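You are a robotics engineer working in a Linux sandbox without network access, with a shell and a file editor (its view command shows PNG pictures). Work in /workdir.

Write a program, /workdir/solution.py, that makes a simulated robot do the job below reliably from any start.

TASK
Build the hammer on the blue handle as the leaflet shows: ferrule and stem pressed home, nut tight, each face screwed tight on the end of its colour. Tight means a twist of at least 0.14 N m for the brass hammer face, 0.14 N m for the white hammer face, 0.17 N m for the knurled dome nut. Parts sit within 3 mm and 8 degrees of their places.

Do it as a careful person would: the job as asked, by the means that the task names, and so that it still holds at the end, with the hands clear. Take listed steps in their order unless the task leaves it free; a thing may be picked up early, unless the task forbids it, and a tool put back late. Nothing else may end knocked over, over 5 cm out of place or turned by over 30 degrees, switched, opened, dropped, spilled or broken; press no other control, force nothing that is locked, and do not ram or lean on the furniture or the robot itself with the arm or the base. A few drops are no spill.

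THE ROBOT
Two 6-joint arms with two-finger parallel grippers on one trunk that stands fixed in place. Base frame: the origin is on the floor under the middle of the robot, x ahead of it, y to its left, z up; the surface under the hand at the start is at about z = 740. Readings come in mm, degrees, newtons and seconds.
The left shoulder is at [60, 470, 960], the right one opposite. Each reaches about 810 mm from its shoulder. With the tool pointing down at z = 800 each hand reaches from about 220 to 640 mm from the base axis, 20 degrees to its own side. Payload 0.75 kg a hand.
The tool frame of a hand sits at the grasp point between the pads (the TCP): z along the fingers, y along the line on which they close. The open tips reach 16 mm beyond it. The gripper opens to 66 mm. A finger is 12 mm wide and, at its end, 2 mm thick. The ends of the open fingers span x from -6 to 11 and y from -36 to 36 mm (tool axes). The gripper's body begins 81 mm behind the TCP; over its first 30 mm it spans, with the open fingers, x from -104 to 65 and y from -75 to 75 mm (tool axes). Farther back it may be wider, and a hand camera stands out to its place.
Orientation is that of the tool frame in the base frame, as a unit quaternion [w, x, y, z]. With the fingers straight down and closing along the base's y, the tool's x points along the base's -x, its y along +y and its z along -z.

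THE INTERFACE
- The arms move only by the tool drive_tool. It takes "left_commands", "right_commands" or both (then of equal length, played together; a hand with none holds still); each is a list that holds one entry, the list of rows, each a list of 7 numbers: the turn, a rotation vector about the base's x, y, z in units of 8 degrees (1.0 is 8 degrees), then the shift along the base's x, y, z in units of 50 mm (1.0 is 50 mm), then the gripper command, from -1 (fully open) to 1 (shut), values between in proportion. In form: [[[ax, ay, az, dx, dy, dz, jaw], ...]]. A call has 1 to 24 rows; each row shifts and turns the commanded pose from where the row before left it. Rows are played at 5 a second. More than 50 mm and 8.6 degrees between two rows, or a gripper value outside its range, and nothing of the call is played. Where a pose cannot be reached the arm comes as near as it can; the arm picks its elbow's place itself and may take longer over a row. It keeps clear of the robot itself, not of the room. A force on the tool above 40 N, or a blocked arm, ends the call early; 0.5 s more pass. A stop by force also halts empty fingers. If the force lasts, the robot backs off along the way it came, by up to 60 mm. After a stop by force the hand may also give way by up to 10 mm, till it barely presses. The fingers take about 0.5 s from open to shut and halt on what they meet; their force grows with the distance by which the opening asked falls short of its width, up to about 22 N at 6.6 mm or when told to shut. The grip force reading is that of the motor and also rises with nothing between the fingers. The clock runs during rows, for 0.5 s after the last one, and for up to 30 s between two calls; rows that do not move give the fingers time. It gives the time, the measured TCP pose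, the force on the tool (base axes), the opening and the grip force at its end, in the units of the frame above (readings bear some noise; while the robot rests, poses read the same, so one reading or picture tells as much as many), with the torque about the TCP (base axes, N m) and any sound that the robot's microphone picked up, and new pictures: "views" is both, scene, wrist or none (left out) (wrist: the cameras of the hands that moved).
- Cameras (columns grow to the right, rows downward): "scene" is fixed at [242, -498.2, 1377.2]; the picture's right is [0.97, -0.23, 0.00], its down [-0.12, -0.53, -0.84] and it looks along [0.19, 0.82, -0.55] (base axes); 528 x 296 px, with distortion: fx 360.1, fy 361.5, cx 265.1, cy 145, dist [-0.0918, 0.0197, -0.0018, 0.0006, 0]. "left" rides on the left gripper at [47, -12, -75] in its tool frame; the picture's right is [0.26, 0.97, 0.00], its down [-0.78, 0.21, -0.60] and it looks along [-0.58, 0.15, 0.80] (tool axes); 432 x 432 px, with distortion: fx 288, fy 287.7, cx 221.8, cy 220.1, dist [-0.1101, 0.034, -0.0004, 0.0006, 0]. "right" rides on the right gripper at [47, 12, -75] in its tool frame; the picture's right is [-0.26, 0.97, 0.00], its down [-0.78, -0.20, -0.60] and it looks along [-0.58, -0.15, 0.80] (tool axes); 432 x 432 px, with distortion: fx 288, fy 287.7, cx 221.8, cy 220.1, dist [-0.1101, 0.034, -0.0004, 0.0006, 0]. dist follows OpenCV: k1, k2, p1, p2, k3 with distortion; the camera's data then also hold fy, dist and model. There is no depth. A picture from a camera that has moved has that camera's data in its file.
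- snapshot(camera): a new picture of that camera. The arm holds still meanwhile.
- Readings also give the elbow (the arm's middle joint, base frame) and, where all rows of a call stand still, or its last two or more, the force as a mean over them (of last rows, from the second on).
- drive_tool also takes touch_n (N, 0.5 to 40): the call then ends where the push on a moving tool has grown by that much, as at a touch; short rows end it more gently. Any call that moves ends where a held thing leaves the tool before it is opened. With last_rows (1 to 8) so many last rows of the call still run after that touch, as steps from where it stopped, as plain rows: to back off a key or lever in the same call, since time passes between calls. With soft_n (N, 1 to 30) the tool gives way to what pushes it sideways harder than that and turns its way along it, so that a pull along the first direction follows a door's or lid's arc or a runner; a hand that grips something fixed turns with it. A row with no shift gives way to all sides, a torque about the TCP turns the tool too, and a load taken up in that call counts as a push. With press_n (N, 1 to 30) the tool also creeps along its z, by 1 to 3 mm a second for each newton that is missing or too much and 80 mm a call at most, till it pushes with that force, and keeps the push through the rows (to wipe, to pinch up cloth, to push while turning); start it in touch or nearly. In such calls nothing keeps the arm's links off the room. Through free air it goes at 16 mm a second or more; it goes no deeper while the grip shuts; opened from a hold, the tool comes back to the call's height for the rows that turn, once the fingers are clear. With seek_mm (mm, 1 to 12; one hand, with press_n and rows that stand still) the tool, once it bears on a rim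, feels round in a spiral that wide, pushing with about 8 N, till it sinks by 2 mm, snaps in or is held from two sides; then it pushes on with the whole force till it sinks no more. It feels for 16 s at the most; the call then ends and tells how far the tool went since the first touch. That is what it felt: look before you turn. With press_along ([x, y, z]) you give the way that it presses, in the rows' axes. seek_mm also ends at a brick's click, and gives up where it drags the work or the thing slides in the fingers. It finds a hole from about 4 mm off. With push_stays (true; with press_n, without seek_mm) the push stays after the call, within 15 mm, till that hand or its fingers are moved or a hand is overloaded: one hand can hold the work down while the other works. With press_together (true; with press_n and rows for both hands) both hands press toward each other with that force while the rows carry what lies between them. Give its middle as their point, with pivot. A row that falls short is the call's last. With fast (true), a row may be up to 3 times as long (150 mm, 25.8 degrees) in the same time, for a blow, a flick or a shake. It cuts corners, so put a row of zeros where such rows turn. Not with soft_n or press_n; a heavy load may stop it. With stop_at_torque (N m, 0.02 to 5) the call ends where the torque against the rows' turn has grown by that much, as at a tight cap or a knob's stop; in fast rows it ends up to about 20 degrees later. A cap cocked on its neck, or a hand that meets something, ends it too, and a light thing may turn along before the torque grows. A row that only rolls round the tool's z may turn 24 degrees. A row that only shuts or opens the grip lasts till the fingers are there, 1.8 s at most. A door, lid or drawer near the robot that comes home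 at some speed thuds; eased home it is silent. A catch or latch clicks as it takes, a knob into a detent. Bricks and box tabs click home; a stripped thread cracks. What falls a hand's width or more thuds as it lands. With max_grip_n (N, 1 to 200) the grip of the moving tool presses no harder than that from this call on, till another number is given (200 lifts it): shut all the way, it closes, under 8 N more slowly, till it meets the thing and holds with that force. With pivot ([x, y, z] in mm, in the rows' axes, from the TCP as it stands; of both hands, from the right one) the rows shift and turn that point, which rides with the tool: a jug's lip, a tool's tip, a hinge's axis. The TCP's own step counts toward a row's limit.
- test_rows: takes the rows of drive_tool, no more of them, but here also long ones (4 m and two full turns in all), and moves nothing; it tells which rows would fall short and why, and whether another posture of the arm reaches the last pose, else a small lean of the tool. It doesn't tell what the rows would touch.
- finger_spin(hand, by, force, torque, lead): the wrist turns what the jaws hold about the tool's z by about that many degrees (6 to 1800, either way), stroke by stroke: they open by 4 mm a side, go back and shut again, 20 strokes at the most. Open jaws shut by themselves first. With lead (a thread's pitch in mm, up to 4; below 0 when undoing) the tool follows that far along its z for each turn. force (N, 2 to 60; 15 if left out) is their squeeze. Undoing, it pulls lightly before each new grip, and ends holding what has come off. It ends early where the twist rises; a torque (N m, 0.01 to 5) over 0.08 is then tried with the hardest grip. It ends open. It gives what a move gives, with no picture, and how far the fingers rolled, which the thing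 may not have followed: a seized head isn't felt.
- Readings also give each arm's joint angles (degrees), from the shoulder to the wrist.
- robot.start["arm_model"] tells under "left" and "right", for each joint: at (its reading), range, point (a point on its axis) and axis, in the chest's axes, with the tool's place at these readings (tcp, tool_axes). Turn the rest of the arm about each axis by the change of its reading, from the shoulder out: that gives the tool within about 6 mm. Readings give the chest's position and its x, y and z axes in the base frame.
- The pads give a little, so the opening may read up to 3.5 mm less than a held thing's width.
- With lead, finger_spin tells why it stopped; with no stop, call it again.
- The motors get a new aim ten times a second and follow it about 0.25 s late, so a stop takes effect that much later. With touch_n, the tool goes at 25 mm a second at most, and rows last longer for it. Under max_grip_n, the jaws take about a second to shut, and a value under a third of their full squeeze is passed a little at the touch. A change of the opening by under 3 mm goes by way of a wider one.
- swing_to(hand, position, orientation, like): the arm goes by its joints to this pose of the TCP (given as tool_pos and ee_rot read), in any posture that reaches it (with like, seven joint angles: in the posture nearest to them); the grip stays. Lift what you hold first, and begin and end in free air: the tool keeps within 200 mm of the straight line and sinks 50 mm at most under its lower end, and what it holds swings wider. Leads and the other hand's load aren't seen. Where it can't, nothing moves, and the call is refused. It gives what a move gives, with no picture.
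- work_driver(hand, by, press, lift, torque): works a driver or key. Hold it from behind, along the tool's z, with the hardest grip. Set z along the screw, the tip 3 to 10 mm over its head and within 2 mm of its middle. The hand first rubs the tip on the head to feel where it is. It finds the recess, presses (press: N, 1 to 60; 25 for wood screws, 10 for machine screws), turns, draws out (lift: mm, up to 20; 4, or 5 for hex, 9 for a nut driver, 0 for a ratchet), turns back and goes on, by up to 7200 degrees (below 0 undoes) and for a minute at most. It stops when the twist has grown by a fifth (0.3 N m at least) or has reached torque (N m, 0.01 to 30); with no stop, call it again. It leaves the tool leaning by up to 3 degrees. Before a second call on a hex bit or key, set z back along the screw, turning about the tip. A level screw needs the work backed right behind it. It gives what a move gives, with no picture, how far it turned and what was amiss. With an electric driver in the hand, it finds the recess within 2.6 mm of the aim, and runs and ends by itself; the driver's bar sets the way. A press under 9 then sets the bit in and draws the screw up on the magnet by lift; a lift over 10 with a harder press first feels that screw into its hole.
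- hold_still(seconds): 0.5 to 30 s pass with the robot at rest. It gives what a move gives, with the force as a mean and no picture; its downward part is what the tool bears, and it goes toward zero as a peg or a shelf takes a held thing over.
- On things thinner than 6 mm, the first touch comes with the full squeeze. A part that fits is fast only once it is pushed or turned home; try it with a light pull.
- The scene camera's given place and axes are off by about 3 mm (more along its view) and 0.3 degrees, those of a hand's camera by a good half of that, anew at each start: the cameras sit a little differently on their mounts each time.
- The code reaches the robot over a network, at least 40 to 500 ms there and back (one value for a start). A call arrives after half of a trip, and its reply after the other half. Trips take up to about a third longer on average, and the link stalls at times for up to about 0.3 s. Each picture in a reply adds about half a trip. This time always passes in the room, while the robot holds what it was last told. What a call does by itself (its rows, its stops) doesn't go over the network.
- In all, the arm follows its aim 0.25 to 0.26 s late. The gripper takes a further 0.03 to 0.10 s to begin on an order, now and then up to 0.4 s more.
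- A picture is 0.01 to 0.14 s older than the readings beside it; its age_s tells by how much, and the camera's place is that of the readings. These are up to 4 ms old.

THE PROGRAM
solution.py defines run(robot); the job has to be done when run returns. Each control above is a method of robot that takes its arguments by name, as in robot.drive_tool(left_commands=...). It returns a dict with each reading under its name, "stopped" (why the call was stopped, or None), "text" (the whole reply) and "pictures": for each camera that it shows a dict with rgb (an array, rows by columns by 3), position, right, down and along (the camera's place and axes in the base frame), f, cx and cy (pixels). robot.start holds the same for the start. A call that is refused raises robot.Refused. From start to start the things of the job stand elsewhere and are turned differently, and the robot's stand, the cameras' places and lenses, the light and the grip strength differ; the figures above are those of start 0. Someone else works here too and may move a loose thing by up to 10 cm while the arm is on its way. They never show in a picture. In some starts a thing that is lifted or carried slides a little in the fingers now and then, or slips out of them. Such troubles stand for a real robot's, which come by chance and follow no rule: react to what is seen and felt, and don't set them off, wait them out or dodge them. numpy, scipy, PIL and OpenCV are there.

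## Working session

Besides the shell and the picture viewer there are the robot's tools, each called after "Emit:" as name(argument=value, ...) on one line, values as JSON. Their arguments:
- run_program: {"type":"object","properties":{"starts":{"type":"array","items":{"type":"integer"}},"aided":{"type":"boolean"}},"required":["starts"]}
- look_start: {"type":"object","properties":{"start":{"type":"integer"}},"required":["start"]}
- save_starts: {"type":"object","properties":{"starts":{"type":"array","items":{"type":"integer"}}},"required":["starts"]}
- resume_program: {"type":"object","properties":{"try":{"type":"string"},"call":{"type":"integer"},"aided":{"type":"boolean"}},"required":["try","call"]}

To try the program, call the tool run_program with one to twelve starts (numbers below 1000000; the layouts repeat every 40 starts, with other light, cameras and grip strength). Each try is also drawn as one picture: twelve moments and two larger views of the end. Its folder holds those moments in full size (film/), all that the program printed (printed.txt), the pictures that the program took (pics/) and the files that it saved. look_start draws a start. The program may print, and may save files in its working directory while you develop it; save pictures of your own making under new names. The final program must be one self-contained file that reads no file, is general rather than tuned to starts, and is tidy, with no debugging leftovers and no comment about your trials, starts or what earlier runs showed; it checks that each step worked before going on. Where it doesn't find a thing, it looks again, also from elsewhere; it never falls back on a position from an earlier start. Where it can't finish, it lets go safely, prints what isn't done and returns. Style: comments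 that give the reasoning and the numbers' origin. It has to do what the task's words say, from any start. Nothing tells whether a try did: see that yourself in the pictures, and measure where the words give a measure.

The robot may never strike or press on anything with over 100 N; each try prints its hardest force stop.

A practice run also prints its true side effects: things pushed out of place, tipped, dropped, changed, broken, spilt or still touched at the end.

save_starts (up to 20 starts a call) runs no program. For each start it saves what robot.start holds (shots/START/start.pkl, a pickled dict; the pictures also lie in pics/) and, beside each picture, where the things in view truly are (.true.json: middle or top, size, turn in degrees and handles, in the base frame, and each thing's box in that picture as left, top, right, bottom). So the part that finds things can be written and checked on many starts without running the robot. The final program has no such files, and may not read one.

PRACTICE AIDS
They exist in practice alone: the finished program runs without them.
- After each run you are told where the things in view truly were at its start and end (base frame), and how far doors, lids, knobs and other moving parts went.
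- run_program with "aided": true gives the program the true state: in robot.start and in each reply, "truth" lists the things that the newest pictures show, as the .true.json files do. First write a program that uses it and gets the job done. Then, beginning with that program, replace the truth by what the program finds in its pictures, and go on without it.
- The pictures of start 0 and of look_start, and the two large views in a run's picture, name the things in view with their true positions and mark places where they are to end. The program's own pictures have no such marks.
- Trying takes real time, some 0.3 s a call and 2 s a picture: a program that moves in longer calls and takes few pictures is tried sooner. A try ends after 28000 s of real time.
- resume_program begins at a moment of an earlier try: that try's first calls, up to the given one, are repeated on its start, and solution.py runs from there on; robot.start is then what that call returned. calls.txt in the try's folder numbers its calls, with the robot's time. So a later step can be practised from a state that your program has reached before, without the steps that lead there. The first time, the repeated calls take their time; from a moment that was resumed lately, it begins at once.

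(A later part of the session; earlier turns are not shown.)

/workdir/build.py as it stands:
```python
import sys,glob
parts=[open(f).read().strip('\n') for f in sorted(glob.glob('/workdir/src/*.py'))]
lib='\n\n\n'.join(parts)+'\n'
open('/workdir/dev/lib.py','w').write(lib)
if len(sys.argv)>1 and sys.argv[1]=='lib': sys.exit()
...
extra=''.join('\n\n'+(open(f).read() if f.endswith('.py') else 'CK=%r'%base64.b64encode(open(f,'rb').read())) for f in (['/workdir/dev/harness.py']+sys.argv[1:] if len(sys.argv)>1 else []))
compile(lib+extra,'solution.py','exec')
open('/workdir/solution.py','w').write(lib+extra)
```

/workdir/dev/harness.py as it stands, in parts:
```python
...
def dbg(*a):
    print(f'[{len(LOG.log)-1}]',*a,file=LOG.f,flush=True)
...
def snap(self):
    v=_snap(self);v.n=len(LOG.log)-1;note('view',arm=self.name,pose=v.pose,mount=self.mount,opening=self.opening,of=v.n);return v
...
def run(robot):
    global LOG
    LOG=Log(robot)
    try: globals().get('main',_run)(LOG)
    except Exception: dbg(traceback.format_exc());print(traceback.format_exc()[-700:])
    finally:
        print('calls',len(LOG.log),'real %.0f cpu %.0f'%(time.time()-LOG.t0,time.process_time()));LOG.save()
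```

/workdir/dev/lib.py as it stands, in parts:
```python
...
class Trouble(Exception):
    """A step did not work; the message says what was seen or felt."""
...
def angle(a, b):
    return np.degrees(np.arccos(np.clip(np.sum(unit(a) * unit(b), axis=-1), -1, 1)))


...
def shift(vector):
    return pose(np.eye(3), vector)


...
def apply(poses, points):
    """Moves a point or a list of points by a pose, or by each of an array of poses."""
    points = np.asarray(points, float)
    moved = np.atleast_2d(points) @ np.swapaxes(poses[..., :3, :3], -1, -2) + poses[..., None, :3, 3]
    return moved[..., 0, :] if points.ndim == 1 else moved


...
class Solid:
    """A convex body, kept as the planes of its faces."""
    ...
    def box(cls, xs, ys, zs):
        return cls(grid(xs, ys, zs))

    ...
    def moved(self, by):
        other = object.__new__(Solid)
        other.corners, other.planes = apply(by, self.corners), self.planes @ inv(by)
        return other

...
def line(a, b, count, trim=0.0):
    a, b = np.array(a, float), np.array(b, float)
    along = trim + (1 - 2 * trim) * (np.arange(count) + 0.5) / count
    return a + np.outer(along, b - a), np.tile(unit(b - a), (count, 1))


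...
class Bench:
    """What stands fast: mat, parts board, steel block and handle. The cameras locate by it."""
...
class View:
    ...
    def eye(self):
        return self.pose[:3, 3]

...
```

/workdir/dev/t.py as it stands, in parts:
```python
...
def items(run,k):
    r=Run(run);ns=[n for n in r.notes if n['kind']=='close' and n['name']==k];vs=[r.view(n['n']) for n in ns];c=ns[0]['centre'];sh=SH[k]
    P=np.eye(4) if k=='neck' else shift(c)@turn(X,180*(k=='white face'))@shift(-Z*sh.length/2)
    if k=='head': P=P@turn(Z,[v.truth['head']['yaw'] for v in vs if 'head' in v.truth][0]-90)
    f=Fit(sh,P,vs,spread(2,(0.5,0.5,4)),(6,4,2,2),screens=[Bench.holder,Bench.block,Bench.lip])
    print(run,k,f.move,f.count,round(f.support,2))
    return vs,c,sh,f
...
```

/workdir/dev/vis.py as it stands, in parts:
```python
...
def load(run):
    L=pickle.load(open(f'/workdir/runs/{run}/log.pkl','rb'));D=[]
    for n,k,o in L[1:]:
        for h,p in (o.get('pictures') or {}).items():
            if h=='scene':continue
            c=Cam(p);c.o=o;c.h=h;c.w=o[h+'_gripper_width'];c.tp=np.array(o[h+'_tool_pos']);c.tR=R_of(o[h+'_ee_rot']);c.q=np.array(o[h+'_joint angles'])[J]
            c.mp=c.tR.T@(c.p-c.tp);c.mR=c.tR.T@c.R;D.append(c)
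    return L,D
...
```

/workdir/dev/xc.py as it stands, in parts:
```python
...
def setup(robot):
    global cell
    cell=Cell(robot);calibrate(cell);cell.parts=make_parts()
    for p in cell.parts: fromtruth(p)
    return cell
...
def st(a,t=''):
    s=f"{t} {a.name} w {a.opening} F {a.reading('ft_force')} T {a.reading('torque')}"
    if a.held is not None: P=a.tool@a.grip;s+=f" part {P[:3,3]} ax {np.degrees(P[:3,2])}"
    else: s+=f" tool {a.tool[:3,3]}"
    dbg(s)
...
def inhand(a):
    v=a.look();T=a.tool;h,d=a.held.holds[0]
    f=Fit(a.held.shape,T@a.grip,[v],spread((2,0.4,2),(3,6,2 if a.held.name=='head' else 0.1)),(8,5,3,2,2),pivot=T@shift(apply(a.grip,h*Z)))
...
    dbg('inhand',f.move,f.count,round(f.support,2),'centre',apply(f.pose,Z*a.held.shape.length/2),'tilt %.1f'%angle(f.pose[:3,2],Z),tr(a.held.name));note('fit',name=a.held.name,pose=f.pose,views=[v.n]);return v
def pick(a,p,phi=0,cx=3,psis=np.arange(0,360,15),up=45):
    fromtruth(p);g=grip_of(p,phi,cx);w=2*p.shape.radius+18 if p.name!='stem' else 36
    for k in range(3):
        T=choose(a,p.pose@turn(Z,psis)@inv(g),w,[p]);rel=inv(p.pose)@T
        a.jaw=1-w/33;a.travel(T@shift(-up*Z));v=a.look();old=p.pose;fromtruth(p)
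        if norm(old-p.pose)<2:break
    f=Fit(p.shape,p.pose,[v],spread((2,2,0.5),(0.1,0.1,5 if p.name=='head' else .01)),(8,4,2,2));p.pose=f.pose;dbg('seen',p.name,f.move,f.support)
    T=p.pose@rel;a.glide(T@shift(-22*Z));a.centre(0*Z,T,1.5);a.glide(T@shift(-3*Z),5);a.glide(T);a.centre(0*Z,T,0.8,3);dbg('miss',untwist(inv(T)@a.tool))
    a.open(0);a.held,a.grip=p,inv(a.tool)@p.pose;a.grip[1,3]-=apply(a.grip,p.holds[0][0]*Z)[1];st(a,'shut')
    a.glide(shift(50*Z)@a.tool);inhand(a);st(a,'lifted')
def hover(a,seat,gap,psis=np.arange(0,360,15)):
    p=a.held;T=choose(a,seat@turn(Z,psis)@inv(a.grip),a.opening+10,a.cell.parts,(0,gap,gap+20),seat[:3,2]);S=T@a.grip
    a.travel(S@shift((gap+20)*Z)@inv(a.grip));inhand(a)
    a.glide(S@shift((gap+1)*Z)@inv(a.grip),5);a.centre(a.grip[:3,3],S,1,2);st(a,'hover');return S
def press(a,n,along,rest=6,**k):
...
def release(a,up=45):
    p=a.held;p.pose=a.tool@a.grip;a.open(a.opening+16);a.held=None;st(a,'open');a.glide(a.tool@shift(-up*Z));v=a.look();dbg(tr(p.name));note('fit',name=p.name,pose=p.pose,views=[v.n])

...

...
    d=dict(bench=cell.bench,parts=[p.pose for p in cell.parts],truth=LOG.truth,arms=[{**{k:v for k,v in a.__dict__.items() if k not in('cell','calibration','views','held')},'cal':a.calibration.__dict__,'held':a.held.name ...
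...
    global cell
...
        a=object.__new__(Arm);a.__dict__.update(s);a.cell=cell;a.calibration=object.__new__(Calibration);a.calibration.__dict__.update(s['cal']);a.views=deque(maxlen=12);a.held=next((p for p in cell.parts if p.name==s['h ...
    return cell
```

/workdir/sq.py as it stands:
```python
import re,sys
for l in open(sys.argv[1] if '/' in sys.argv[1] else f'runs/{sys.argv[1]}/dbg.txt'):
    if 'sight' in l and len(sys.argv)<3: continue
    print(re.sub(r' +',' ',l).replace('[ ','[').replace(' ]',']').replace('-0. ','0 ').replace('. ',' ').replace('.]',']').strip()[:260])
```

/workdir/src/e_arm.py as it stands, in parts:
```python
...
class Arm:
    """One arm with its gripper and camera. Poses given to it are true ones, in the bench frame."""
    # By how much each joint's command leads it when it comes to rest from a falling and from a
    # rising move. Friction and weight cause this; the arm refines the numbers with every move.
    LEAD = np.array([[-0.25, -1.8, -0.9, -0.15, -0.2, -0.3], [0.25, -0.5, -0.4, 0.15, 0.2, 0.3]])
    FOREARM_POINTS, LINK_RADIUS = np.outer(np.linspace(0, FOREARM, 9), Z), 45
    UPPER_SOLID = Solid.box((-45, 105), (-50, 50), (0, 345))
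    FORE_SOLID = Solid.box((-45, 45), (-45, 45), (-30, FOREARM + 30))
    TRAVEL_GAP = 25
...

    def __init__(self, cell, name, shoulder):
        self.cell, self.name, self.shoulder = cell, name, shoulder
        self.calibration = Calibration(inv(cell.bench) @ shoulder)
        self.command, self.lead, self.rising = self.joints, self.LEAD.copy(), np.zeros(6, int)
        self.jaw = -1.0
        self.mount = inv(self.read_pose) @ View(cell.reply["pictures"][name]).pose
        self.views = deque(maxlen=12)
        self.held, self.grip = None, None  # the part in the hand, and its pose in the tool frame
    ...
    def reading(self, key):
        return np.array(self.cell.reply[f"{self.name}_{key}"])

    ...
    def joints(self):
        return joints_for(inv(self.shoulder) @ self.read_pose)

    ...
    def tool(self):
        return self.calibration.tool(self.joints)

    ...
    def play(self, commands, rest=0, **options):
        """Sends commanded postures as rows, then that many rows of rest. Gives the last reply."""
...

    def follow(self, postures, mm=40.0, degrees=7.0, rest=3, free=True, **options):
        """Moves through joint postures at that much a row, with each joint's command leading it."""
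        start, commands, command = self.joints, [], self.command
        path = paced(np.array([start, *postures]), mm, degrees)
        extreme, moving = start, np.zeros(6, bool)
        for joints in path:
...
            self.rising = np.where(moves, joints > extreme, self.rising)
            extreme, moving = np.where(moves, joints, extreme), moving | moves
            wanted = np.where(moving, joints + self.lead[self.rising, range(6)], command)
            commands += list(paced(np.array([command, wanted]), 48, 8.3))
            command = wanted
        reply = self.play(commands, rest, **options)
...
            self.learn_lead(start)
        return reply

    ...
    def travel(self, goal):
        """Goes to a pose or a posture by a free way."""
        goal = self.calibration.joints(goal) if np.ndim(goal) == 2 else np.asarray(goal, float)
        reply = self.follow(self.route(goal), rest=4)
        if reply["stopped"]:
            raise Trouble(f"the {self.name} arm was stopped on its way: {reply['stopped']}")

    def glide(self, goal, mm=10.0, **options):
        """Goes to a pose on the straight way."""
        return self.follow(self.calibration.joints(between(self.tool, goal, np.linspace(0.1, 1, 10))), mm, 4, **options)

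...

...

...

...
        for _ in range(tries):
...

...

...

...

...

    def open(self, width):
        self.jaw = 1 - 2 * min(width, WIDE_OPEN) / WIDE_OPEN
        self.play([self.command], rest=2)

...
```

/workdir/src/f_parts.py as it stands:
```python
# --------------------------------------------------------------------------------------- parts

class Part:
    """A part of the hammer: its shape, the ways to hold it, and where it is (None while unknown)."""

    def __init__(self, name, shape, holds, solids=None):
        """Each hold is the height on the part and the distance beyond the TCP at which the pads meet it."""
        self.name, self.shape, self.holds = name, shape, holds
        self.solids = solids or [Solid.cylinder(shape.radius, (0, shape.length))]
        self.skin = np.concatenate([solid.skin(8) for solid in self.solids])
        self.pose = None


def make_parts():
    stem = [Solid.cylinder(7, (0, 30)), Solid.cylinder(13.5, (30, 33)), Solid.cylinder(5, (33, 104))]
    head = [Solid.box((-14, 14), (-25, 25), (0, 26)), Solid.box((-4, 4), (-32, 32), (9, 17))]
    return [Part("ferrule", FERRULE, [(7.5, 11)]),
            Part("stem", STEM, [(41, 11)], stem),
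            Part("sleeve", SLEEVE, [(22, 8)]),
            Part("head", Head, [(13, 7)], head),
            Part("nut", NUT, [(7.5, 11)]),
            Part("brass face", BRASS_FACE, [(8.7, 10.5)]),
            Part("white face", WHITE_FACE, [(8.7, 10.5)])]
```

```bash
cd /workdir
python3 - <<'E'
s=open('src/f_parts.py').read()
s=s.replace("[(84, 6)]","[(41, 11)]")
open('src/f_parts.py','w').write(s)
s=open('src/e_arm.py').read()
a=s.index("    def centre(");b=s.index("    def open(")
s=s[:a]+'''    def place(self, point, line):
        """Where a point of the tool is in a pose's frame, and its shift there for a degree of each joint."""
        here, *moved = apply(inv(line) @ self.calibration.tool(self.joints + np.eye(7, 6, -1) / 10), point)
        return here, 10 * (moved - here).T

    def bend(self, point, line):
        """The turn of the wrist that brings the point onto the pose's z axis; the wrist sticks least."""
        here, slopes = self.place(point, line)
        return np.r_[0, 0, 0, np.linalg.lstsq(slopes[:2, 3:5], -here[:2], rcond=0.2)[0].clip(-1.5, 1.5), 0]

    def centre(self, point, line, within, tries=4):
        for _ in range(tries):
            if norm(self.place(point, line)[0][:2]) > within:
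                self.play([self.command + 0.8 * self.bend(point, line)], rest=1)

    def stroke(self, point, line):
        """The joints' turns that take the point 1 mm down the pose's z axis: by the shoulder alone where it can."""
        slopes = self.place(point, line)[1]
        if angle(slopes[:, 1], -Z) < 12:
            return np.eye(6)[1] / -slopes[2, 1]
        return self.calibration.joints(shift(-line[:3, 2]) @ self.tool) - self.joints

    def advance(self, point, line, level):
        """A short move along the pose's z axis, till the point would be at that level."""
        way = self.place(point, line)[0][2] - level
        self.follow([self.joints + way * self.stroke(point, line)], 5, free=False)

    def peck(self, point, line, way):
        """Draws back that far, corrects the aim while clear, and comes on again."""
        back = -way * self.stroke(point, line)
        back += np.sign(back) * (abs(back) > 0.1) * np.diff(self.lead, axis=0)[0]
        bend = 0.7 * self.bend(point, line)
        self.play(self.command + np.outer([0.5, 1, 1, 1, 1, 0.45, 0.2, 0], back) + np.outer([0, 0, 0, 1, 1, 1, 1, 1], bend), 2)

    def push(self, point, line, newtons):
        """Presses down the pose's z axis. Each joint is wound up by its share, so the tool keeps its lean."""
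        torques = -newtons * np.degrees(self.place(point, line)[1][2]) / 1000
        wind = np.degrees(torques / self.STIFFNESS)
        goal = self.joints + wind + self.lead.mean(axis=0) + np.diff(self.lead, axis=0)[0] * wind.clip(-0.5, 0.5)
        return self.play(np.linspace(self.command, goal, 5)[1:], rest=2)

'''+s[b:]
s=s.replace("    TRAVEL_GAP = 25\n","    TRAVEL_GAP = 25\n    STIFFNESS = np.array([43, 265, 227, 10, 37, 10])  # N m per radian, from force readings against leads\n")
s=s.replace("degrees=7.0, rest=3, **options):","degrees=7.0, rest=3, free=True, **options):").replace('if not options and not reply["stopped"]:','if free and not reply["stopped"]:').replace("moves = abs(joints - extreme) > 0.02","moves = abs(joints - extreme) > 0.08")
open('src/e_arm.py','w').write(s)
s=open('dev/xc.py').read()
s=s[:s.index("\ndef dip")]
s=s.replace("a.glide(S@shift((gap+1)*Z)@inv(a.grip),5);inhand(a);a.centre(a.grip[:3,3],S,0.6);","a.glide(S@shift((gap+1)*Z)@inv(a.grip),5);a.centre(a.grip[:3,3],S,1,2);")
s+='''
def insert(a,S,ledges,force=0):
    pt=a.grip[:3,3];rng=np.random.default_rng(0);W=shift(S[:3,3]) if S[2,2]>.9 else S
    for l in ledges:
        if a.place(pt,W)[0][2]>l+8: a.glide(S@shift((l+3)*Z)@inv(a.grip),5,free=False)
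        a.advance(pt,W,l-6)
        for k in range(25):
            h=a.place(pt,W)[0];dbg('peck',a.held.name,k,h-l*Z,a.reading('ft_force')[2])
            if h[2]<l-2: break
            a.peck(pt,W@shift([*rng.normal(0,min(k*0.15,1.2),2),0]),10)
        else: raise Trouble('no way in')
    if a.place(pt,W)[0][2]>9: a.glide(S@shift(3*Z)@inv(a.grip),5,free=False)
    a.advance(pt,W,-4);st(a,'seat')
    for f in force or []: a.push(pt,W,f);st(a,f'push {f}')
    a.push(pt,W,0);st(a,'eased')
'''
open('dev/xc.py','w').write(s)
E
cat > dev/x3.py <<'E'
def main(robot):
    cell=setup(robot);L,R=cell.arms;fe,stem,sl,head,nut,br,wh=cell.parts
    pick(L,fe);insert(L,hover(L,shift(141.5*Z),16),[12],[6,10,15]);release(L)
    pick(L,stem,up=80);insert(L,hover(L,shift(123.6*Z),34),[30],[6,10,15,20,25]);release(L,90)
    pick(L,sl);insert(L,hover(L,shift(156.7*Z),75),[71,57]);release(L,80)
    pick(L,head,psis=[90,270]);insert(L,hover(L,shift(190.7*Z),41,[0]),[37,23]);release(L)
    checkpoint(cell)
E
python3 - <<'E'
s=open('/workdir/dev/xc.py').read()
s=s.replace("psis=np.arange(0,360,15)):\n    fromtruth","psis=np.arange(0,360,15),up=45):\n    fromtruth").replace("a.travel(T@shift(-45*Z))","a.travel(T@shift(-up*Z))")
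s=s.replace("    a.grip=inv(T)@f.pose;dbg","    if f.support>0.6: a.grip=inv(T)@f.pose\n    dbg")
s=s.replace(",'sd',np.sqrt(np.diag(f.covariance))","").replace(" lead {a.command-a.joints}","")
s+='''
def checkpoint(cell):
    d=dict(bench=cell.bench,parts=[p.pose for p in cell.parts],truth=LOG.truth,arms=[{**{k:v for k,v in a.__dict__.items() if k not in('cell','calibration','views','held')},'cal':a.calibration.__dict__,'held':a.held.name if a.held else None} for a in cell.arms])
    n=len(LOG.log)-1;pickle.dump(d,open(f'ck{n}.pkl','wb'));dbg('checkpoint',n)
def restore(robot):
    global cell
    import base64;d=pickle.loads(base64.b64decode(CK));cell=object.__new__(Cell);cell.robot,cell.reply,cell.bench,cell.parts=robot,robot.start,d['bench'],make_parts();cell.arms=[]
    LOG.truth={**d['truth'],**LOG.truth}
    for p,P in zip(cell.parts,d['parts']): p.pose=P
    cell.furniture=[Solid.box((-300, 190), (-650, 650), (700, 838)).moved(inv(cell.bench)),*Bench.solids]
    for s in d['arms']:
        a=object.__new__(Arm);a.__dict__.update(s);a.cell=cell;a.calibration=object.__new__(Calibration);a.calibration.__dict__.update(s['cal']);a.views=deque(maxlen=12);a.held=next((p for p in cell.parts if p.name==s['held']),None);cell.arms.append(a)
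    return cell
'''
open('/workdir/dev/xc.py','w').write(s)
s=open('/workdir/build.py').read()
s=s.replace("extra=''.join('\\n\\n'+open(f).read() for f","import base64\nextra=''.join('\\n\\n'+(open(f).read() if f.endswith('.py') else 'CK=%r'%base64.b64encode(open(f,'rb').read())) for f")
open('/workdir/build.py','w').write(s)
E
python3 build.py dev/xc.py dev/x3.py; python3 - <<'E'
import pickle,json,glob,numpy as np
for s in range(40):
    d={}
    for f in glob.glob(f'/workdir/shots/{s}/pics/*.true.json'):
        j=json.load(open(f));j=j if isinstance(j,list) else j.get('things',j)
        for t in j: d[t['name']]=t
    H=np.array(d['drilled hammer handle']['centre'])*[1,1,0]+[0,0,754]
    print(s,H[:2].astype(int).tolist(),' '.join(f"{k}{tuple((np.array(d[n]['centre'])-H).astype(int).tolist()[:2])}"+(f"t{d[n]['tilt']}" if d[n]['tilt']>2 else '') if n in d else k+'?' for k,n in(('fe','hammer ferrule'),('st','steel hammer stem'),('sl','copper neck sleeve'),('nut','knurled dome nut'),('br','brass hammer face'),('wh','white hammer face'))).replace(', ',','))
E
```

```text
0 [485, 155] fe(-117,101) st(-85,261) sl(91,141) nut(-28,98) br(-115,172) wh(-30,-167)
1 [485, 55] fe(54,238)t39 st(-107,-22) sl(-52,78) nut(-5,-243) br(-84,-198) wh(-122,-84)
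2 [385, 55] fe(84,18) st(-143,-74) sl(81,207) nut(79,-198) br(-5,-158) wh(-116,40)
3 [435, 55] fe(-116,216) st(-69,226) sl(-168,-103)t96 nut(64,-210) br(-95,-49) wh(70,0)
4 [385, 55] fe(-21,187) st(76,244) sl(-23,-154) nut(78,7) br(66,-204) wh(-111,62)
5 [435, 55] fe(-122,-139) st(91,-13) sl(-19,97) nut(-84,-229) br(-87,-63) wh(-27,-106)
6 [435, 155] fe(-109,48) st(-132,147) sl(-42,201) nut(3,-276) br(-107,-81) wh(-25,-142)
7 [385, 55] fe(4,133) st(-90,-97) sl(52,260)t96 nut(-93,-200) br(83,-19) wh(-1,-244)
8 [435, 105] fe(-91,261)t5 st(-117,9) sl(88,133) nut(-105,-48) br(90,84) wh(25,-279)t37
9 [435, 55] fe(-115,190) st(84,21) sl(44,112) nut(-94,-54) br(-159,-273)t180 wh(-28,87)
10 [435, 155] fe(-122,90) st(73,27) sl(89,128) nut(-43,-175) br(-21,-126) wh(-50,-257)t99
11 [385, 55] fe(85,-5) st(-143,197) sl(-3,212) nut(-97,68) br(43,119) wh(-131,-8)
12 [435, 55] fe(-126,189) st(96,46) sl(-8,224) nut(-102,-252)t10 br(-41,157) wh(-72,14)
13 [435, 105] fe(-81,-3) st(-24,195) sl(64,119) nut(-118,-72) br(8,108) wh(-87,-164)
14 [485, 55] fe(-4,252)t8 st(-15,141) sl(-95,207) nut(-87,-40) br(-125,31) wh(-108,-184)
15 [485, 55] fe(-32,194) st(3,83) sl(-129,-186) nut(-78,117) br(20,-267)t90 wh(27,-208)
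16 [485, 55] fe(-120,168) st(87,81) sl(-96,-35) nut(-72,-257)t176 br(-113,85) wh(79,-264)t180
17 [485, 55] fe(55,118) st(-133,147) sl(-31,222) nut(-87,-44) br(-55,-248) wh(-67,-94)
18 [435, 55] fe(-73,251)t8 st(166,8)t54 sl(82,-189) nut(-125,3) br(-49,-83) wh(-90,-210)
19 [435, 105] fe(-97,219) st(70,217) sl(6,259)t96 nut(-40,-281) br(-13,82) wh(13,-244)
20 [485, 55] fe(-44,279) st(-114,132) sl(-170,3)t95 nut(-53,-268) br(-20,-131) wh(-98,60)
21 [385, 105] fe(-22,-91) st(-6,143) sl(-86,218) nut(84,-15) br(-96,17) wh(11,91)
22 [435, 105] fe(-1,270) st(73,85) sl(55,247) nut(-81,-55) br(-176,-98)t180 wh(-22,-184)
23 [485, 55] fe(-6,84) st(92,97) sl(-128,142) nut(74,-196) br(-32,-142) wh(-115,37)
24 [385, 55] fe(90,-50) st(3,177) sl(-165,207)t96 nut(-85,34) br(55,119) wh(-127,-43)
25 [485, 55] fe(-2,265)t180 st(-84,-12) sl(-44,-217) nut(-172,69)t180 br(-103,-125) wh(-131,-74)
26 [485, 55] fe(-41,178) st(60,203) sl(-131,99) nut(-86,76) br(90,-49) wh(-5,98)
27 [485, 55] fe(-101,157) st(-54,152) sl(-43,229) nut(-29,-173) br(-37,-256)t173 wh(-123,-262)t90
28 [485, 105] fe(-170,49)t180 st(-34,278) sl(-13,123) nut(-148,-197)t35 br(22,-198) wh(-76,-279)
29 [435, 105] fe(-19,251)t8 st(60,107) sl(126,-119) nut(-61,-179) br(-17,-285)t39 wh(-120,48)
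30 [435, 55] fe(88,133) st(-58,279) sl(-109,247) nut(-38,-254)t8 br(-113,-136) wh(-127,-249)
31 [485, 55] fe(-114,-124) st(-19,-109) sl(-171,-67)t95 nut(-72,43) br(0,117) wh(-88,-57)
32 [435, 105] fe(-82,-55) st(89,-149) sl(-134,139) nut(92,-65) br(0,-272) wh(-118,-132)
33 [485, 55] fe(-73,64) st(-6,113) sl(56,114) nut(80,66) br(-119,-194) wh(-3,-279)t39
34 [435, 55] fe(78,-7) st(86,171) sl(86,107) nut(46,-244) br(-24,111) wh(-117,-279)t90
35 [485, 55] fe(-110,60) st(-115,4) sl(-126,-97) nut(-123,-43) br(70,85) wh(-115,-192)
36 [435, 105] fe(-3,127) st(10,224) sl(-91,-146) nut(-148,-59)t34 br(78,-262)t5 wh(-4,-294)
37 [435, 105] fe(-128,-99) st(43,214) sl(-28,-223) nut(-88,52) br(-44,146) wh(-123,-48)
38 [385, 55] fe(-82,39) st(80,60) sl(9,245) nut(42,-264) br(-5,-167) wh(-86,-270)
39 [485, 105] fe(-6,131) st(-100,28) sl(-22,192) nut(-61,-85) br(-129,-280)t34 wh(-127,-157)
```

Emit:
run_program(starts=[21,6,13], aided=true)

```text
start 21: the program ran to its end; ended at 214 s after 99 calls; force stops 0; side effects: none; picture: runs/019_start21/film.png
truly, at the start (base frame, mm): copper neck sleeve middle [299.0, 323.0, 771.0], turned 120.0 degrees; black hammer head middle [427.0, -30.0, 775.0], turned 107.0 degrees; hammer ferrule middle [363.0, 14.0, 760.0], turned 17.0 degrees; steel hammer stem middle [379.0, 248.0, 806.0], turned -43.0 degrees; knurled dome nut middle [469.0, 90.0, 763.0], turned -26.0 degrees; brass hammer face middle [289.0, 122.0, 763.0], turned -101.0 degrees; white hammer face middle [396.0, 196.0, 763.0], turned 157.0 degrees; drilled hammer handle middle [385.0, 105.0, 833.0], turned -90.0 degrees; steel holding block middle [385.0, 105.0, 772.0], turned -90.0 degrees; hammer parts board middle [375.0, 105.0, 761.0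], turned -90.0 degrees; orange tin lid middle [300.0, -198.0, 747.0], turned -90.0 degrees; orange tin lid middle [390.0, -198.0, 747.0], turned -90.0 degrees; small wax tin middle [300.0, -285.0, 758.0], turned -90.0 degrees; hammer leaflet middle [636.0, 88.0, 875.0], turned -93.0 degrees; small wax tin middle [390.0, -285.0, 758.0], turned -90.0 degrees; yellow duster middle [342.0, 537.0, 761.0], its own corners [[388.0, 429.0, 741.0], [382.0, 508.0, 741.0], [291.0, 626.0, 743.0], [341.0, 446.0, 750.0]], 19% lying open
truly, at the end (base frame, mm): copper neck sleeve middle [385.0, 105.0, 928.0], turned 60.0 degrees; black hammer head middle [427.0, -30.0, 775.0], turned 108.0 degrees; hammer ferrule middle [384.0, 105.0, 901.0], turned 33.0 degrees; steel hammer stem middle [384.0, 105.0, 929.0], turned -64.0 degrees; knurled dome nut middle [469.0, 90.0, 763.0], turned -26.0 degrees; brass hammer face middle [289.0, 122.0, 763.0], turned -101.0 degrees; white hammer face middle [396.0, 196.0, 763.0], turned 157.0 degrees; drilled hammer handle middle [384.0, 105.0, 833.0], turned -90.0 degrees; steel holding block middle [385.0, 105.0, 772.0], turned -90.0 degrees; hammer parts board middle [375.0, 105.0, 761.0], turned -90.0 degrees; hammer leaflet middle [636.0, 88.0, 875.0], turned -93.0 degrees; polish bottle middle [390.0, -365.0, 783.0], turned -90.0 degrees; brown polish stand middle [490.0, -306.0, 755.0], turned -90.0 degrees; polish bottle middle [300.0, -365.0, 783.0], turned -90.0 degrees; small wax tin middle [390.0, -285.0, 758.0], turned -90.0 degrees; small wax tin middle [300.0, -285.0, 758.0], turned -90.0 degrees
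Traceback (most recent call last):
  File "solution.py", line 1020, in run
    try: globals().get('main',_run)(LOG)
         ~~~~~~~~~~~~~~~~~~~~~~~~~~^^^^^
  File "solution.py", line 1139, in main
    pick(L,head,psis=[90,270]);insert(L,hover(L,shift(190.7*Z),41,[0]),[37,23]);release(L)
    ~~~~^^^^^^^^^^^^^^^^^^^^^^
  File "solution.py", line 1087, in pick
    T=choose(a,p.pose@turn(Z,psis)@inv(g),w,[p]);rel=inv(p.pose)@T
  File "solution.py", line 1075, in choose
    if not len(ok): raise Trouble('no reach')
                    ^^^^^^^^^^^^^^^^^^^^^^^^^
<run_path>.Trouble: no reach

calls 100 real 183 cpu 5

start 6: the program ran to its end; ended at 189 s after 93 calls; force stops 0; side effects: none; picture: runs/019_start6/film.png
truly, at the start (base frame, mm): copper neck sleeve middle [393.0, 356.0, 771.0], turned -52.0 degrees; black hammer head middle [477.0, 20.0, 775.0], turned 99.0 degrees; hammer ferrule middle [326.0, 203.0, 760.0], turned -170.0 degrees; steel hammer stem middle [303.0, 302.0, 806.0], turned 76.0 degrees; knurled dome nut middle [438.0, -121.0, 749.0], turned 4.0 degrees; brass hammer face middle [328.0, 74.0, 763.0], turned 16.0 degrees; white hammer face middle [410.0, 13.0, 763.0], turned 33.0 degrees; drilled hammer handle middle [435.0, 155.0, 833.0], turned -90.0 degrees; orange tin lid middle [350.0, -148.0, 747.0], turned -90.0 degrees; orange tin lid middle [440.0, -159.0, 747.0], turned -99.0 degrees; steel holding block middle [435.0, 155.0, 772.0], turned -90.0 degrees; small wax tin middle [350.0, -235.0, 758.0], turned -90.0 degrees; small wax tin middle [440.0, -235.0, 758.0], turned -90.0 degrees; hammer parts board middle [425.0, 155.0, 761.0], turned -90.0 degrees; polish bottle middle [350.0, -315.0, 783.0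], turned -90.0 degrees; polish bottle middle [440.0, -315.0, 783.0], turned -90.0 degrees
truly, at the end (base frame, mm): copper neck sleeve middle [434.0, 155.0, 928.0], turned -98.0 degrees; black hammer head middle [477.0, 20.0, 775.0], turned 106.0 degrees; hammer ferrule middle [434.0, 155.0, 901.0], turned 179.0 degrees; steel hammer stem middle [434.0, 155.0, 929.0], turned 48.0 degrees; knurled dome nut middle [438.0, -121.0, 749.0], turned 4.0 degrees; brass hammer face middle [328.0, 74.0, 763.0], turned 16.0 degrees; white hammer face middle [410.0, 13.0, 763.0], turned 33.0 degrees; drilled hammer handle middle [434.0, 155.0, 833.0], turned -88.0 degrees; steel holding block middle [435.0, 155.0, 772.0], turned -90.0 degrees; hammer parts board middle [425.0, 155.0, 761.0], turned -90.0 degrees; hammer leaflet middle [675.0, 162.0, 875.0], turned -91.0 degrees; polish bottle middle [440.0, -315.0, 783.0], turned -90.0 degrees; polish bottle middle [350.0, -315.0, 783.0], turned -90.0 degrees; small wax tin middle [440.0, -235.0, 758.0], turned -90.0 degrees; brown polish stand middle [540.0, -256.0, 755.0], turned -90.0 degrees; small wax tin middle [350.0, -235.0, 758.0], turned -90.0 degrees
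Traceback (most recent call last):
  File "solution.py", line 1020, in run
    try: globals().get('main',_run)(LOG)
         ~~~~~~~~~~~~~~~~~~~~~~~~~~^^^^^
  File "solution.py", line 1139, in main
    pick(L,head,psis=[90,270]);insert(L,hover(L,shift(190.7*Z),41,[0]),[37,23]);release(L)
    ~~~~^^^^^^^^^^^^^^^^^^^^^^
  File "solution.py", line 1087, in pick
    T=choose(a,p.pose@turn(Z,psis)@inv(g),w,[p]);rel=inv(p.pose)@T
  File "solution.py", line 1075, in choose
    if not len(ok): raise Trouble('no reach')
                    ^^^^^^^^^^^^^^^^^^^^^^^^^
<run_path>.Trouble: no reach

calls 94 real 153 cpu 5

start 13: the program ran to its end; ended at 200 s after 98 calls; force stops 0; side effects: none; picture: runs/019_start13/film.png
truly, at the start (base frame, mm): copper neck sleeve middle [499.0, 224.0, 771.0], turned 168.0 degrees; black hammer head middle [477.0, -30.0, 775.0], turned 108.0 degrees; hammer ferrule middle [354.0, 102.0, 760.0], turned -64.0 degrees; steel hammer stem middle [411.0, 300.0, 806.0], turned 119.0 degrees; knurled dome nut middle [317.0, 33.0, 763.0], turned -126.0 degrees; brass hammer face middle [443.0, 213.0, 763.0], turned 145.0 degrees; white hammer face middle [348.0, -59.0, 763.0], turned 50.0 degrees; drilled hammer handle middle [435.0, 105.0, 833.0], turned -90.0 degrees; orange tin lid middle [350.0, -198.0, 747.0], turned -90.0 degrees; orange tin lid middle [440.0, -198.0, 747.0], turned -90.0 degrees; steel holding block middle [435.0, 105.0, 772.0], turned -90.0 degrees; hammer parts board middle [425.0, 105.0, 761.0], turned -90.0 degrees; small wax tin middle [350.0, -285.0, 758.0], turned -90.0 degrees; yellow duster middle [393.0, 537.0, 761.0], its own corners [[438.0, 429.0, 741.0], [432.0, 508.0, 741.0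], [341.0, 626.0, 743.0], [391.0, 446.0, 750.0]], 19% lying open; small wax tin middle [440.0, -285.0, 758.0], turned -90.0 degrees; pink cloth middle [636.0, 484.0, 764.0], its own corners [[641.0, 591.0, 741.0], [630.0, 497.0, 741.0], [574.0, 446.0, 782.0], [620.0, 550.0, 751.0]], 23% lying open
truly, at the end (base frame, mm): copper neck sleeve middle [435.0, 105.0, 928.0], turned 78.0 degrees; black hammer head middle [477.0, -30.0, 775.0], turned 108.0 degrees; hammer ferrule middle [435.0, 106.0, 901.0], turned -65.0 degrees; steel hammer stem middle [435.0, 105.0, 929.0], turned 84.0 degrees; knurled dome nut middle [317.0, 33.0, 763.0], turned -126.0 degrees; brass hammer face middle [443.0, 213.0, 763.0], turned 145.0 degrees; white hammer face middle [348.0, -59.0, 763.0], turned 50.0 degrees; drilled hammer handle middle [435.0, 105.0, 833.0], turned -91.0 degrees; steel holding block middle [435.0, 105.0, 772.0], turned -90.0 degrees; hammer parts board middle [425.0, 105.0, 761.0], turned -90.0 degrees; hammer leaflet middle [684.0, 100.0, 875.0], turned -85.0 degrees; polish bottle middle [440.0, -365.0, 783.0], turned -90.0 degrees; polish bottle middle [350.0, -365.0, 783.0], turned -90.0 degrees; small wax tin middle [440.0, -285.0, 758.0], turned -90.0 degrees; brown polish stand middle [540.0, -306.0, 755.0], turned -90.0 degrees; small wax tin middle [350.0, -285.0, 758.0], turned -90.0 degrees
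Traceback (most recent call last):
  File "solution.py", line 1020, in run
    try: globals().get('main',_run)(LOG)
         ~~~~~~~~~~~~~~~~~~~~~~~~~~^^^^^
  File "solution.py", line 1139, in main
    pick(L,head,psis=[90,270]);insert(L,hover(L,shift(190.7*Z),41,[0]),[37,23]);release(L)
    ~~~~^^^^^^^^^^^^^^^^^^^^^^
  File "solution.py", line 1087, in pick
    T=choose(a,p.pose@turn(Z,psis)@inv(g),w,[p]);rel=inv(p.pose)@T
  File "solution.py", line 1075, in choose
    if not len(ok): raise Trouble('no reach')
                    ^^^^^^^^^^^^^^^^^^^^^^^^^
<run_path>.Trouble: no reach

calls 99 real 170 cpu 5
```

```bash
cd /workdir && sed -i "s/^    print(re.sub/    l=re.sub(r' @\\\\d+ \\\\{\\\\}','',l)\n    print(re.sub/" sq.py && python3 sq.py 019_start21 | sed 's/ T \[[^]]*\]//' | grep -v 'lifted\|open\|choose' | cut -c1-170 | tail -n +5
```

```text
[30] seen ferrule [-0.1 -0.45 -0.96 -0.04 -0.03 0] 0.5004222223459968
[35] miss [-0.56 0.23 0.25 0.01 0.07 -0.36]
[36] shut left w 26.4 F [-2.5 4.1 5.1] part [-22.34 -91.39 -0.76] ax [-0.03 0.04 57.3]
[38] inhand [-0.04 0.17 -1.23 -0.09 0.83 0] 112 0.89 centre [-23.79 -89.6 51.5] tilt 1.3 TRUTH ferrule [-24 -89 51] tilt 1 yaw 17.0
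[40] inhand [0.05 0.02 -0.01 -0.06 -0.32 0] 112 0.88 centre [2.38 -1.68 186.12] tilt 0.6 TRUTH ferrule [2 -1 185] tilt 1 yaw 32.0
[42] hover left w 26.4 F [1.1 0.3 2.2] part [0.24 -0.71 160.57] ax [-0.27 0.37 57.29]
[43] peck ferrule 0 [-1.49 0.9 -4.3] 3.4
[44] seat left w 26.4 F [-4.4 6.7 4] part [-2.22 1.79 142.49] ax [1.08 -1.33 57.27]
[45] call drive_tool {} stopped= None heard: snap
[45] push 6 left w 26.4 F [6.5 -5.8 8.6] part [-0.24 1.07 141.82] ax [0.44 -1.15 57.28]
[46] call drive_tool {} stopped= None heard: pop
[46] push 10 left w 26.4 F [2.4 -1.3 13.5] part [-0.05 0.69 141.57] ax [0.37 -0.91 57.29]
[47] call drive_tool {} stopped= None heard: snap
[47] push 15 left w 26.4 F [2.3 -1.7 17.8] part [-0.23 0.56 141.46] ax [0.29 -0.82 57.29]
[48] call drive_tool {} stopped= None heard: pop
[48] eased left w 26.4 F [4.8 -6 1.3] part [-0.23 0.56 141.96] ax [0.29 -0.82 57.29]
[51] TRUTH ferrule [-1 1 147] tilt 0 yaw 32.0
[53] seen stem [0.35 0.07 -0.47 0.03 -0.02 -0] 0.7910094589845621
[58] miss [0.69 -0.31 1.3 -0.11 0.34 0.57]
[59] shut left w 25.6 F [0.7 -0.6 1.7] part [-6.08 142.65 -0.47] ax [-0.02 -0.03 57.3]
[61] inhand [0.23 0.16 -1.85 -0.18 -1.6 -0] 168 0.79 centre [-8.13 144.78 103.09] tilt 1.0 TRUTH stem [-8 145 102] tilt 1 yaw -35.0
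[63] inhand [-0.38 0.15 0.15 -0.09 -0.08 -0] 168 0.75 centre [-0.89 -0.43 228.39] tilt 0.2 TRUTH stem [-1 0 227] tilt 0 yaw -65.0
[65] hover left w 25.6 F [-2.2 3.1 1.3] part [0.7 0.38 157.19] ax [0 -0.27 57.3]
[66] peck stem 0 [-0.5 1.29 -7.09] -0.1
[68] call drive_tool {} stopped= None heard: snap
[68] seat left w 25.6 F [-1 2.3 5.2] part [-0.16 -0.46 123.52] ax [-0.07 0 57.3]
[69] push 6 left w 25.6 F [3.8 -3.6 11.7] part [0.2 -1.24 123.21] ax [-0.16 0.08 57.3]
[70] push 10 left w 25.6 F [1.3 -2 14.9] part [0 -1.47 123.08] ax [-0.17 0.24 57.3]
[71] push 15 left w 25.6 F [5 -4.3 18.3] part [-0.21 -1.52 121.85] ax [-0.18 0.4 57.29]
[72] call drive_tool {} stopped= None heard: snap
[72] push 20 left w 25.6 F [5 -5 23.9] part [0.03 -1.86 121.19] ax [-0.04 0.58 57.29]
[73] push 25 left w 25.6 F [1.8 -0.3 27.4] part [0.39 -2.03 120.99] ax [-0.13 0.65 57.29]
[74] call drive_tool {} stopped= None heard: pop
[74] eased left w 25.6 F [-5.9 6.3 -3] part [-0.46 -1.02 121.63] ax [-0.03 0.42 57.29]
[77] TRUTH stem [0 0 175] tilt 0 yaw -64.0
[79] seen sleeve [-1.51 0.56 1.58 0.03 0.05 0] 0.5545779188628822
[84] miss [-0.66 0.39 -0.34 -0.14 -0.15 -0.19]
[85] shut left w 16.7 F [0.6 0.4 4.4] part [-86.3 218.93 1.58] ax [0.05 -0.03 57.3]
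[87] inhand [0.94 -0.38 -0.74 -0.34 -0.09 -0] 91 0.47 centre [-87.16 219.31 71.02] tilt 0.4 TRUTH sleeve [-85 219 68] tilt 0 yaw 120.0
[89] inhand [0.55 -0.09 0.07 -0.15 0.37 0] 93 0.44 centre [-2.07 1.62 265.48] tilt 1.2 TRUTH sleeve [-1 1 264] tilt 1 yaw 59.0
[91] hover left w 16.7 F [10.2 -10.2 2.2] part [-0.25 -0.62 227.88] ax [0.33 -0.31 57.29]
[92] peck sleeve 0 [-0.16 -0.34 -7.13] 2.8
[93] peck sleeve 0 [-0.59 0.35 -6.54] 1.4
[94] call drive_tool {} stopped= None heard: snap
[95] seat left w 16.7 F [0.9 -2.5 11.5] part [0.81 -0.77 158.83] ax [-0.18 0.16 57.3]
[96] eased left w 16.7 F [-3.7 4.4 -1.1] part [0.31 -0.24 159.07] ax [-0.11 -0.09 57.3]
[99] TRUTH sleeve [1 0 174] tilt 0 yaw 60.0
[99] Traceback (most recent call last):
File "solution.py", line 1020, in run
try: globals().get('main',_run)(LOG)
~~~~~~~~~~~~~~~~~~~~~~~~~~^^^^^
File "solution.py", line 1139, in main
pick(L,head,psis=[90,270]);insert(L,hover(L,shift(190.7*Z),41,[0]),[37,23]);release(L)
~~~~^^^^^^^^^^^^^^^^^^^^^^
File "solution.py", line 1087, in pick
if not len(ok): raise Trouble('no reach')
^^^^^^^^^^^^^^^^^^^^^^^^^
<run_path>.Trouble: no reach
```

```bash
cd /workdir && sed -i 's/print(traceback.format_exc()\[-700:\])/print(traceback.format_exc().splitlines()[-1])/' dev/harness.py; for s in 6 13; do python3 sq.py 019_start$s | sed 's/ T \[[^]]*\]//; s/call drive_tool {} stopped= None//' | grep 'peck\|heard\|seat\|shut\|eased' | cut -c1-120; done
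```

```text
[34] shut left w 26.0 F [2.1 -2.7 5.6] part [-109.18 48.08 -0.03] ax [-0.01 0.01 57.3]
[41] peck ferrule 0 [-1.21 0.84 -8.27] 1.7
[42]  heard: snap
[42] seat left w 25.8 F [-3.8 2.5 4.5] part [-0.67 2.15 141.55] ax [1.44 -1.31 57.26]
[46] eased left w 25.8 F [-3.3 1.9 -1.9] part [-0.79 0.79 140.64] ax [1.28 -0.76 57.28]
[55] shut left w 8.4 F [-1.2 0.9 6.5] part [-131.85 146.41 -0.86] ax [-0.17 0.04 57.3]
[61] peck stem 0 [-0.43 0.13 -8.17] 2.2
[63]  heard: snap
[63] seat left w 8.4 F [6.2 -5.2 9.2] part [-0.34 -0.27 122.59] ax [0.03 0.06 57.3]
[69] eased left w 8.4 F [-2.4 2.2 -1.1] part [-0.63 0.25 122.46] ax [-0.54 0.62 57.29]
[79] shut left w 16.3 F [1.5 -0.2 5.5] part [-43.11 201.7 1.75] ax [0.05 -0.04 57.3]
[85] peck sleeve 0 [-1.14 1.92 -6.57] -2.4
[86] peck sleeve 0 [0.52 0.64 -1.8] 3.5
[87] peck sleeve 1 [-0.8 1.77 -5.95] -3.3
[89] seat left w 16.3 F [-6.8 6.4 4.3] part [-1.03 0.44 158.82] ax [0.28 0.01 57.3]
[90] eased left w 16.3 F [8.4 -8.1 4.1] part [-0.59 0.39 158.71] ax [0.2 -0.07 57.3]
[36] shut left w 26.3 F [-2.7 1.8 3.8] part [-81.71 -2.89 -0.61] ax [0.01 0.02 57.3]
[44] peck ferrule 0 [-0.49 0.53 -5.45] 0.4
[45] seat left w 26.3 F [-2.5 2.9 4.1] part [-0.89 0.06 141.87] ax [0.68 -1.28 57.28]
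[47]  heard: snap
[49]  heard: pop
[49] eased left w 26.3 F [-2.2 2.7 -1.3] part [-1.96 0.23 141.85] ax [1.13 -0.93 57.28]
[59] shut left w 8.6 F [0.8 -0.7 3.9] part [-25.45 194.92 -0.07] ax [0.08 -0.07 57.3]
[66] peck stem 0 [-1.52 1.8 -6.12] -0.4
[68]  heard: snap
[68] seat left w 8.3 F [-8.7 7.4 5.1] part [0.83 0.02 124.17] ax [-0.08 -0.04 57.3]
[74] eased left w 8.6 F [-1.2 0.8 -0.2] part [-0.72 0.99 123.56] ax [0.8 0.42 57.29]
[84] shut left w 16.6 F [3.8 -1.4 2.1] part [63.77 119.88 1.6] ax [0.06 -0.02 57.3]
[90] peck sleeve 0 [0.63 -0.73 -2.66] 3.1
[92] peck sleeve 0 [0.86 0.52 -3.01] -0.7
[94] seat left w 16.6 F [-1.2 1.4 4.9] part [0.02 0.3 158.83] ax [-0.25 0 57.3]
[95] eased left w 16.6 F [3.7 -3.9 -1] part [-0.09 0.2 158.74] ax [-0.25 0 57.3]
```

```bash
cd /workdir
sed -i 's/\[(41, 11)\]/[(43, 11)]/' src/f_parts.py
cat > dev/x3.py <<'E'
def trial(a,S):
    pt=a.grip[:3,3];W=shift(S[:3,3])
    for f in(2,0,4,0,6,0,8,0,12,0,18,0,4,0): a.push(pt,W,f);dbg('push',f,a.place(pt,W)[0],a.reading('ft_force')[2])
def main(robot):
    cell=setup(robot);L,R=cell.arms;fe,stem,sl,head,nut,br,wh=cell.parts
    pick(L,fe);S=hover(L,shift(141.5*Z),16);insert(L,S,[12]);checkpoint(cell);trial(L,S);release(L)
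    pick(L,stem,up=80);S=hover(L,shift(123.6*Z),34);insert(L,S,[30]);trial(L,S);release(L,90)
    pick(L,sl);insert(L,hover(L,shift(156.7*Z),75),[71,57]);release(L,80);checkpoint(cell)
    try: pick(L,head,20,psis=[90,270])
    except Trouble: pick(L,head,-20,psis=[90,270])
    insert(L,hover(L,shift(190.7*Z),41,[0]),[37,23]);release(L);checkpoint(cell)
    pick(L,nut,cx=0.5);S=hover(L,shift(216.7*Z),16);checkpoint(cell)
    pt=L.grip[:3,3];W=shift(227.6*Z);L.advance(pt,W,-6);rng=np.random.default_rng(0)
    for k in range(14):
        dbg('peck',L.place(pt,W)[0],L.reading('ft_force')[2]);L.peck(pt,W@shift([*rng.normal(0,1.3,2),0]),10)
    checkpoint(cell);inhand(L)
E
python3 build.py dev/xc.py dev/x3.py
```

```text
(no output)
```

Emit:
run_program(starts=[21,61], aided=true)

```text
start 21: the program ran to its end; ended at 363 s after 173 calls; force stops 0; side effects: hammer nut is still touched; picture: runs/020_start21/film.png
truly, at the start (base frame, mm): copper neck sleeve middle [299.0, 323.0, 771.0], turned 120.0 degrees; black hammer head middle [427.0, -30.0, 775.0], turned 107.0 degrees; hammer ferrule middle [363.0, 14.0, 760.0], turned 17.0 degrees; steel hammer stem middle [379.0, 248.0, 806.0], turned -43.0 degrees; knurled dome nut middle [469.0, 90.0, 763.0], turned -26.0 degrees; brass hammer face middle [289.0, 122.0, 763.0], turned -101.0 degrees; white hammer face middle [396.0, 196.0, 763.0], turned 157.0 degrees; drilled hammer handle middle [385.0, 105.0, 833.0], turned -90.0 degrees; steel holding block middle [385.0, 105.0, 772.0], turned -90.0 degrees; hammer parts board middle [375.0, 105.0, 761.0], turned -90.0 degrees; orange tin lid middle [300.0, -198.0, 747.0], turned -90.0 degrees; orange tin lid middle [390.0, -198.0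, 747.0], turned -90.0 degrees; small wax tin middle [300.0, -285.0, 758.0], turned -90.0 degrees; hammer leaflet middle [636.0, 88.0, 875.0], turned -93.0 degrees; small wax tin middle [390.0, -285.0, 758.0], turned -90.0 degrees; yellow duster middle [342.0, 537.0, 761.0], its own corners [[388.0, 429.0, 741.0], [382.0, 508.0, 741.0], [291.0, 626.0, 743.0], [341.0, 446.0, 750.0]], 19% lying open
truly, at the end (base frame, mm): copper neck sleeve middle [385.0, 105.0, 928.0], turned 45.0 degrees; black hammer head middle [385.0, 104.0, 958.0], turned 142.0 degrees; hammer ferrule middle [385.0, 105.0, 901.0], turned 34.0 degrees; steel hammer stem middle [385.0, 105.0, 929.0], turned -90.0 degrees; knurled dome nut middle [391.0, 104.0, 988.0], turned -51.0 degrees; brass hammer face middle [289.0, 122.0, 763.0], turned -101.0 degrees; white hammer face middle [396.0, 196.0, 763.0], turned 157.0 degrees; drilled hammer handle middle [385.0, 105.0, 833.0], turned -89.0 degrees; steel holding block middle [385.0, 105.0, 772.0], turned -90.0 degrees; hammer parts board middle [375.0, 105.0, 761.0], turned -90.0 degrees; hammer leaflet middle [636.0, 88.0, 875.0], turned -93.0 degrees; polish bottle middle [390.0, -365.0, 783.0], turned -90.0 degrees; brown polish stand middle [490.0, -306.0, 755.0], turned -90.0 degrees; polish bottle middle [300.0, -365.0, 783.0], turned -90.0 degrees; small wax tin middle [390.0, -285.0, 758.0], turned -90.0 degrees; small wax tin middle [300.0, -285.0, 758.0], turned -90.0 degrees
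calls 174 real 357 cpu 5

start 61: the program ran to its end; ended at 365 s after 180 calls; force stops 0; side effects: none; picture: runs/020_start61/film.png
truly, at the start (base frame, mm): copper neck sleeve middle [299.0, 323.0, 771.0], turned 120.0 degrees; black hammer head middle [427.0, -30.0, 775.0], turned 107.0 degrees; hammer ferrule middle [363.0, 14.0, 760.0], turned 17.0 degrees; steel hammer stem middle [379.0, 248.0, 806.0], turned -43.0 degrees; knurled dome nut middle [469.0, 90.0, 763.0], turned -26.0 degrees; brass hammer face middle [289.0, 122.0, 763.0], turned -101.0 degrees; white hammer face middle [396.0, 196.0, 763.0], turned 157.0 degrees; drilled hammer handle middle [385.0, 105.0, 833.0], turned -90.0 degrees; steel holding block middle [385.0, 105.0, 772.0], turned -90.0 degrees; hammer parts board middle [375.0, 105.0, 761.0], turned -90.0 degrees; orange tin lid middle [390.0, -198.0, 747.0], turned -90.0 degrees; orange tin lid middle [300.0, -198.0, 747.0], turned -90.0 degrees; yellow duster middle [343.0, 537.0, 761.0], its own corners [[388.0, 429.0, 741.0], [382.0, 508.0, 741.0], [291.0, 626.0, 743.0], [341.0, 446.0, 750.0]], 19% lying open; hammer leaflet middle [636.0, 88.0, 875.0], turned -93.0 degrees; small wax tin middle [390.0, -285.0, 758.0], turned -90.0 degrees; small wax tin middle [300.0, -285.0, 758.0], turned -90.0 degrees
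truly, at the end (base frame, mm): copper neck sleeve middle [385.0, 104.0, 928.0], turned 45.0 degrees; black hammer head middle [385.0, 104.0, 958.0], turned 99.0 degrees; hammer ferrule middle [386.0, 105.0, 901.0], turned 31.0 degrees; steel hammer stem middle [385.0, 105.0, 929.0], turned -90.0 degrees; knurled dome nut middle [472.0, 87.0, 763.0], turned -25.0 degrees; brass hammer face middle [289.0, 122.0, 763.0], turned -101.0 degrees; white hammer face middle [396.0, 196.0, 763.0], turned 157.0 degrees; drilled hammer handle middle [385.0, 105.0, 833.0], turned -89.0 degrees; steel holding block middle [385.0, 105.0, 772.0], turned -90.0 degrees; hammer parts board middle [375.0, 105.0, 761.0], turned -90.0 degrees; hammer leaflet middle [636.0, 88.0, 875.0], turned -93.0 degrees; brown polish stand middle [490.0, -306.0, 755.0], turned -90.0 degrees; polish bottle middle [300.0, -365.0, 783.0], turned -90.0 degrees; small wax tin middle [390.0, -285.0, 758.0], turned -90.0 degrees; small wax tin middle [300.0, -285.0, 758.0], turned -90.0 degrees; orange tin lid middle [390.0, -198.0, 747.0], turned -90.0 degrees
calls 181 real 335 cpu 6
```

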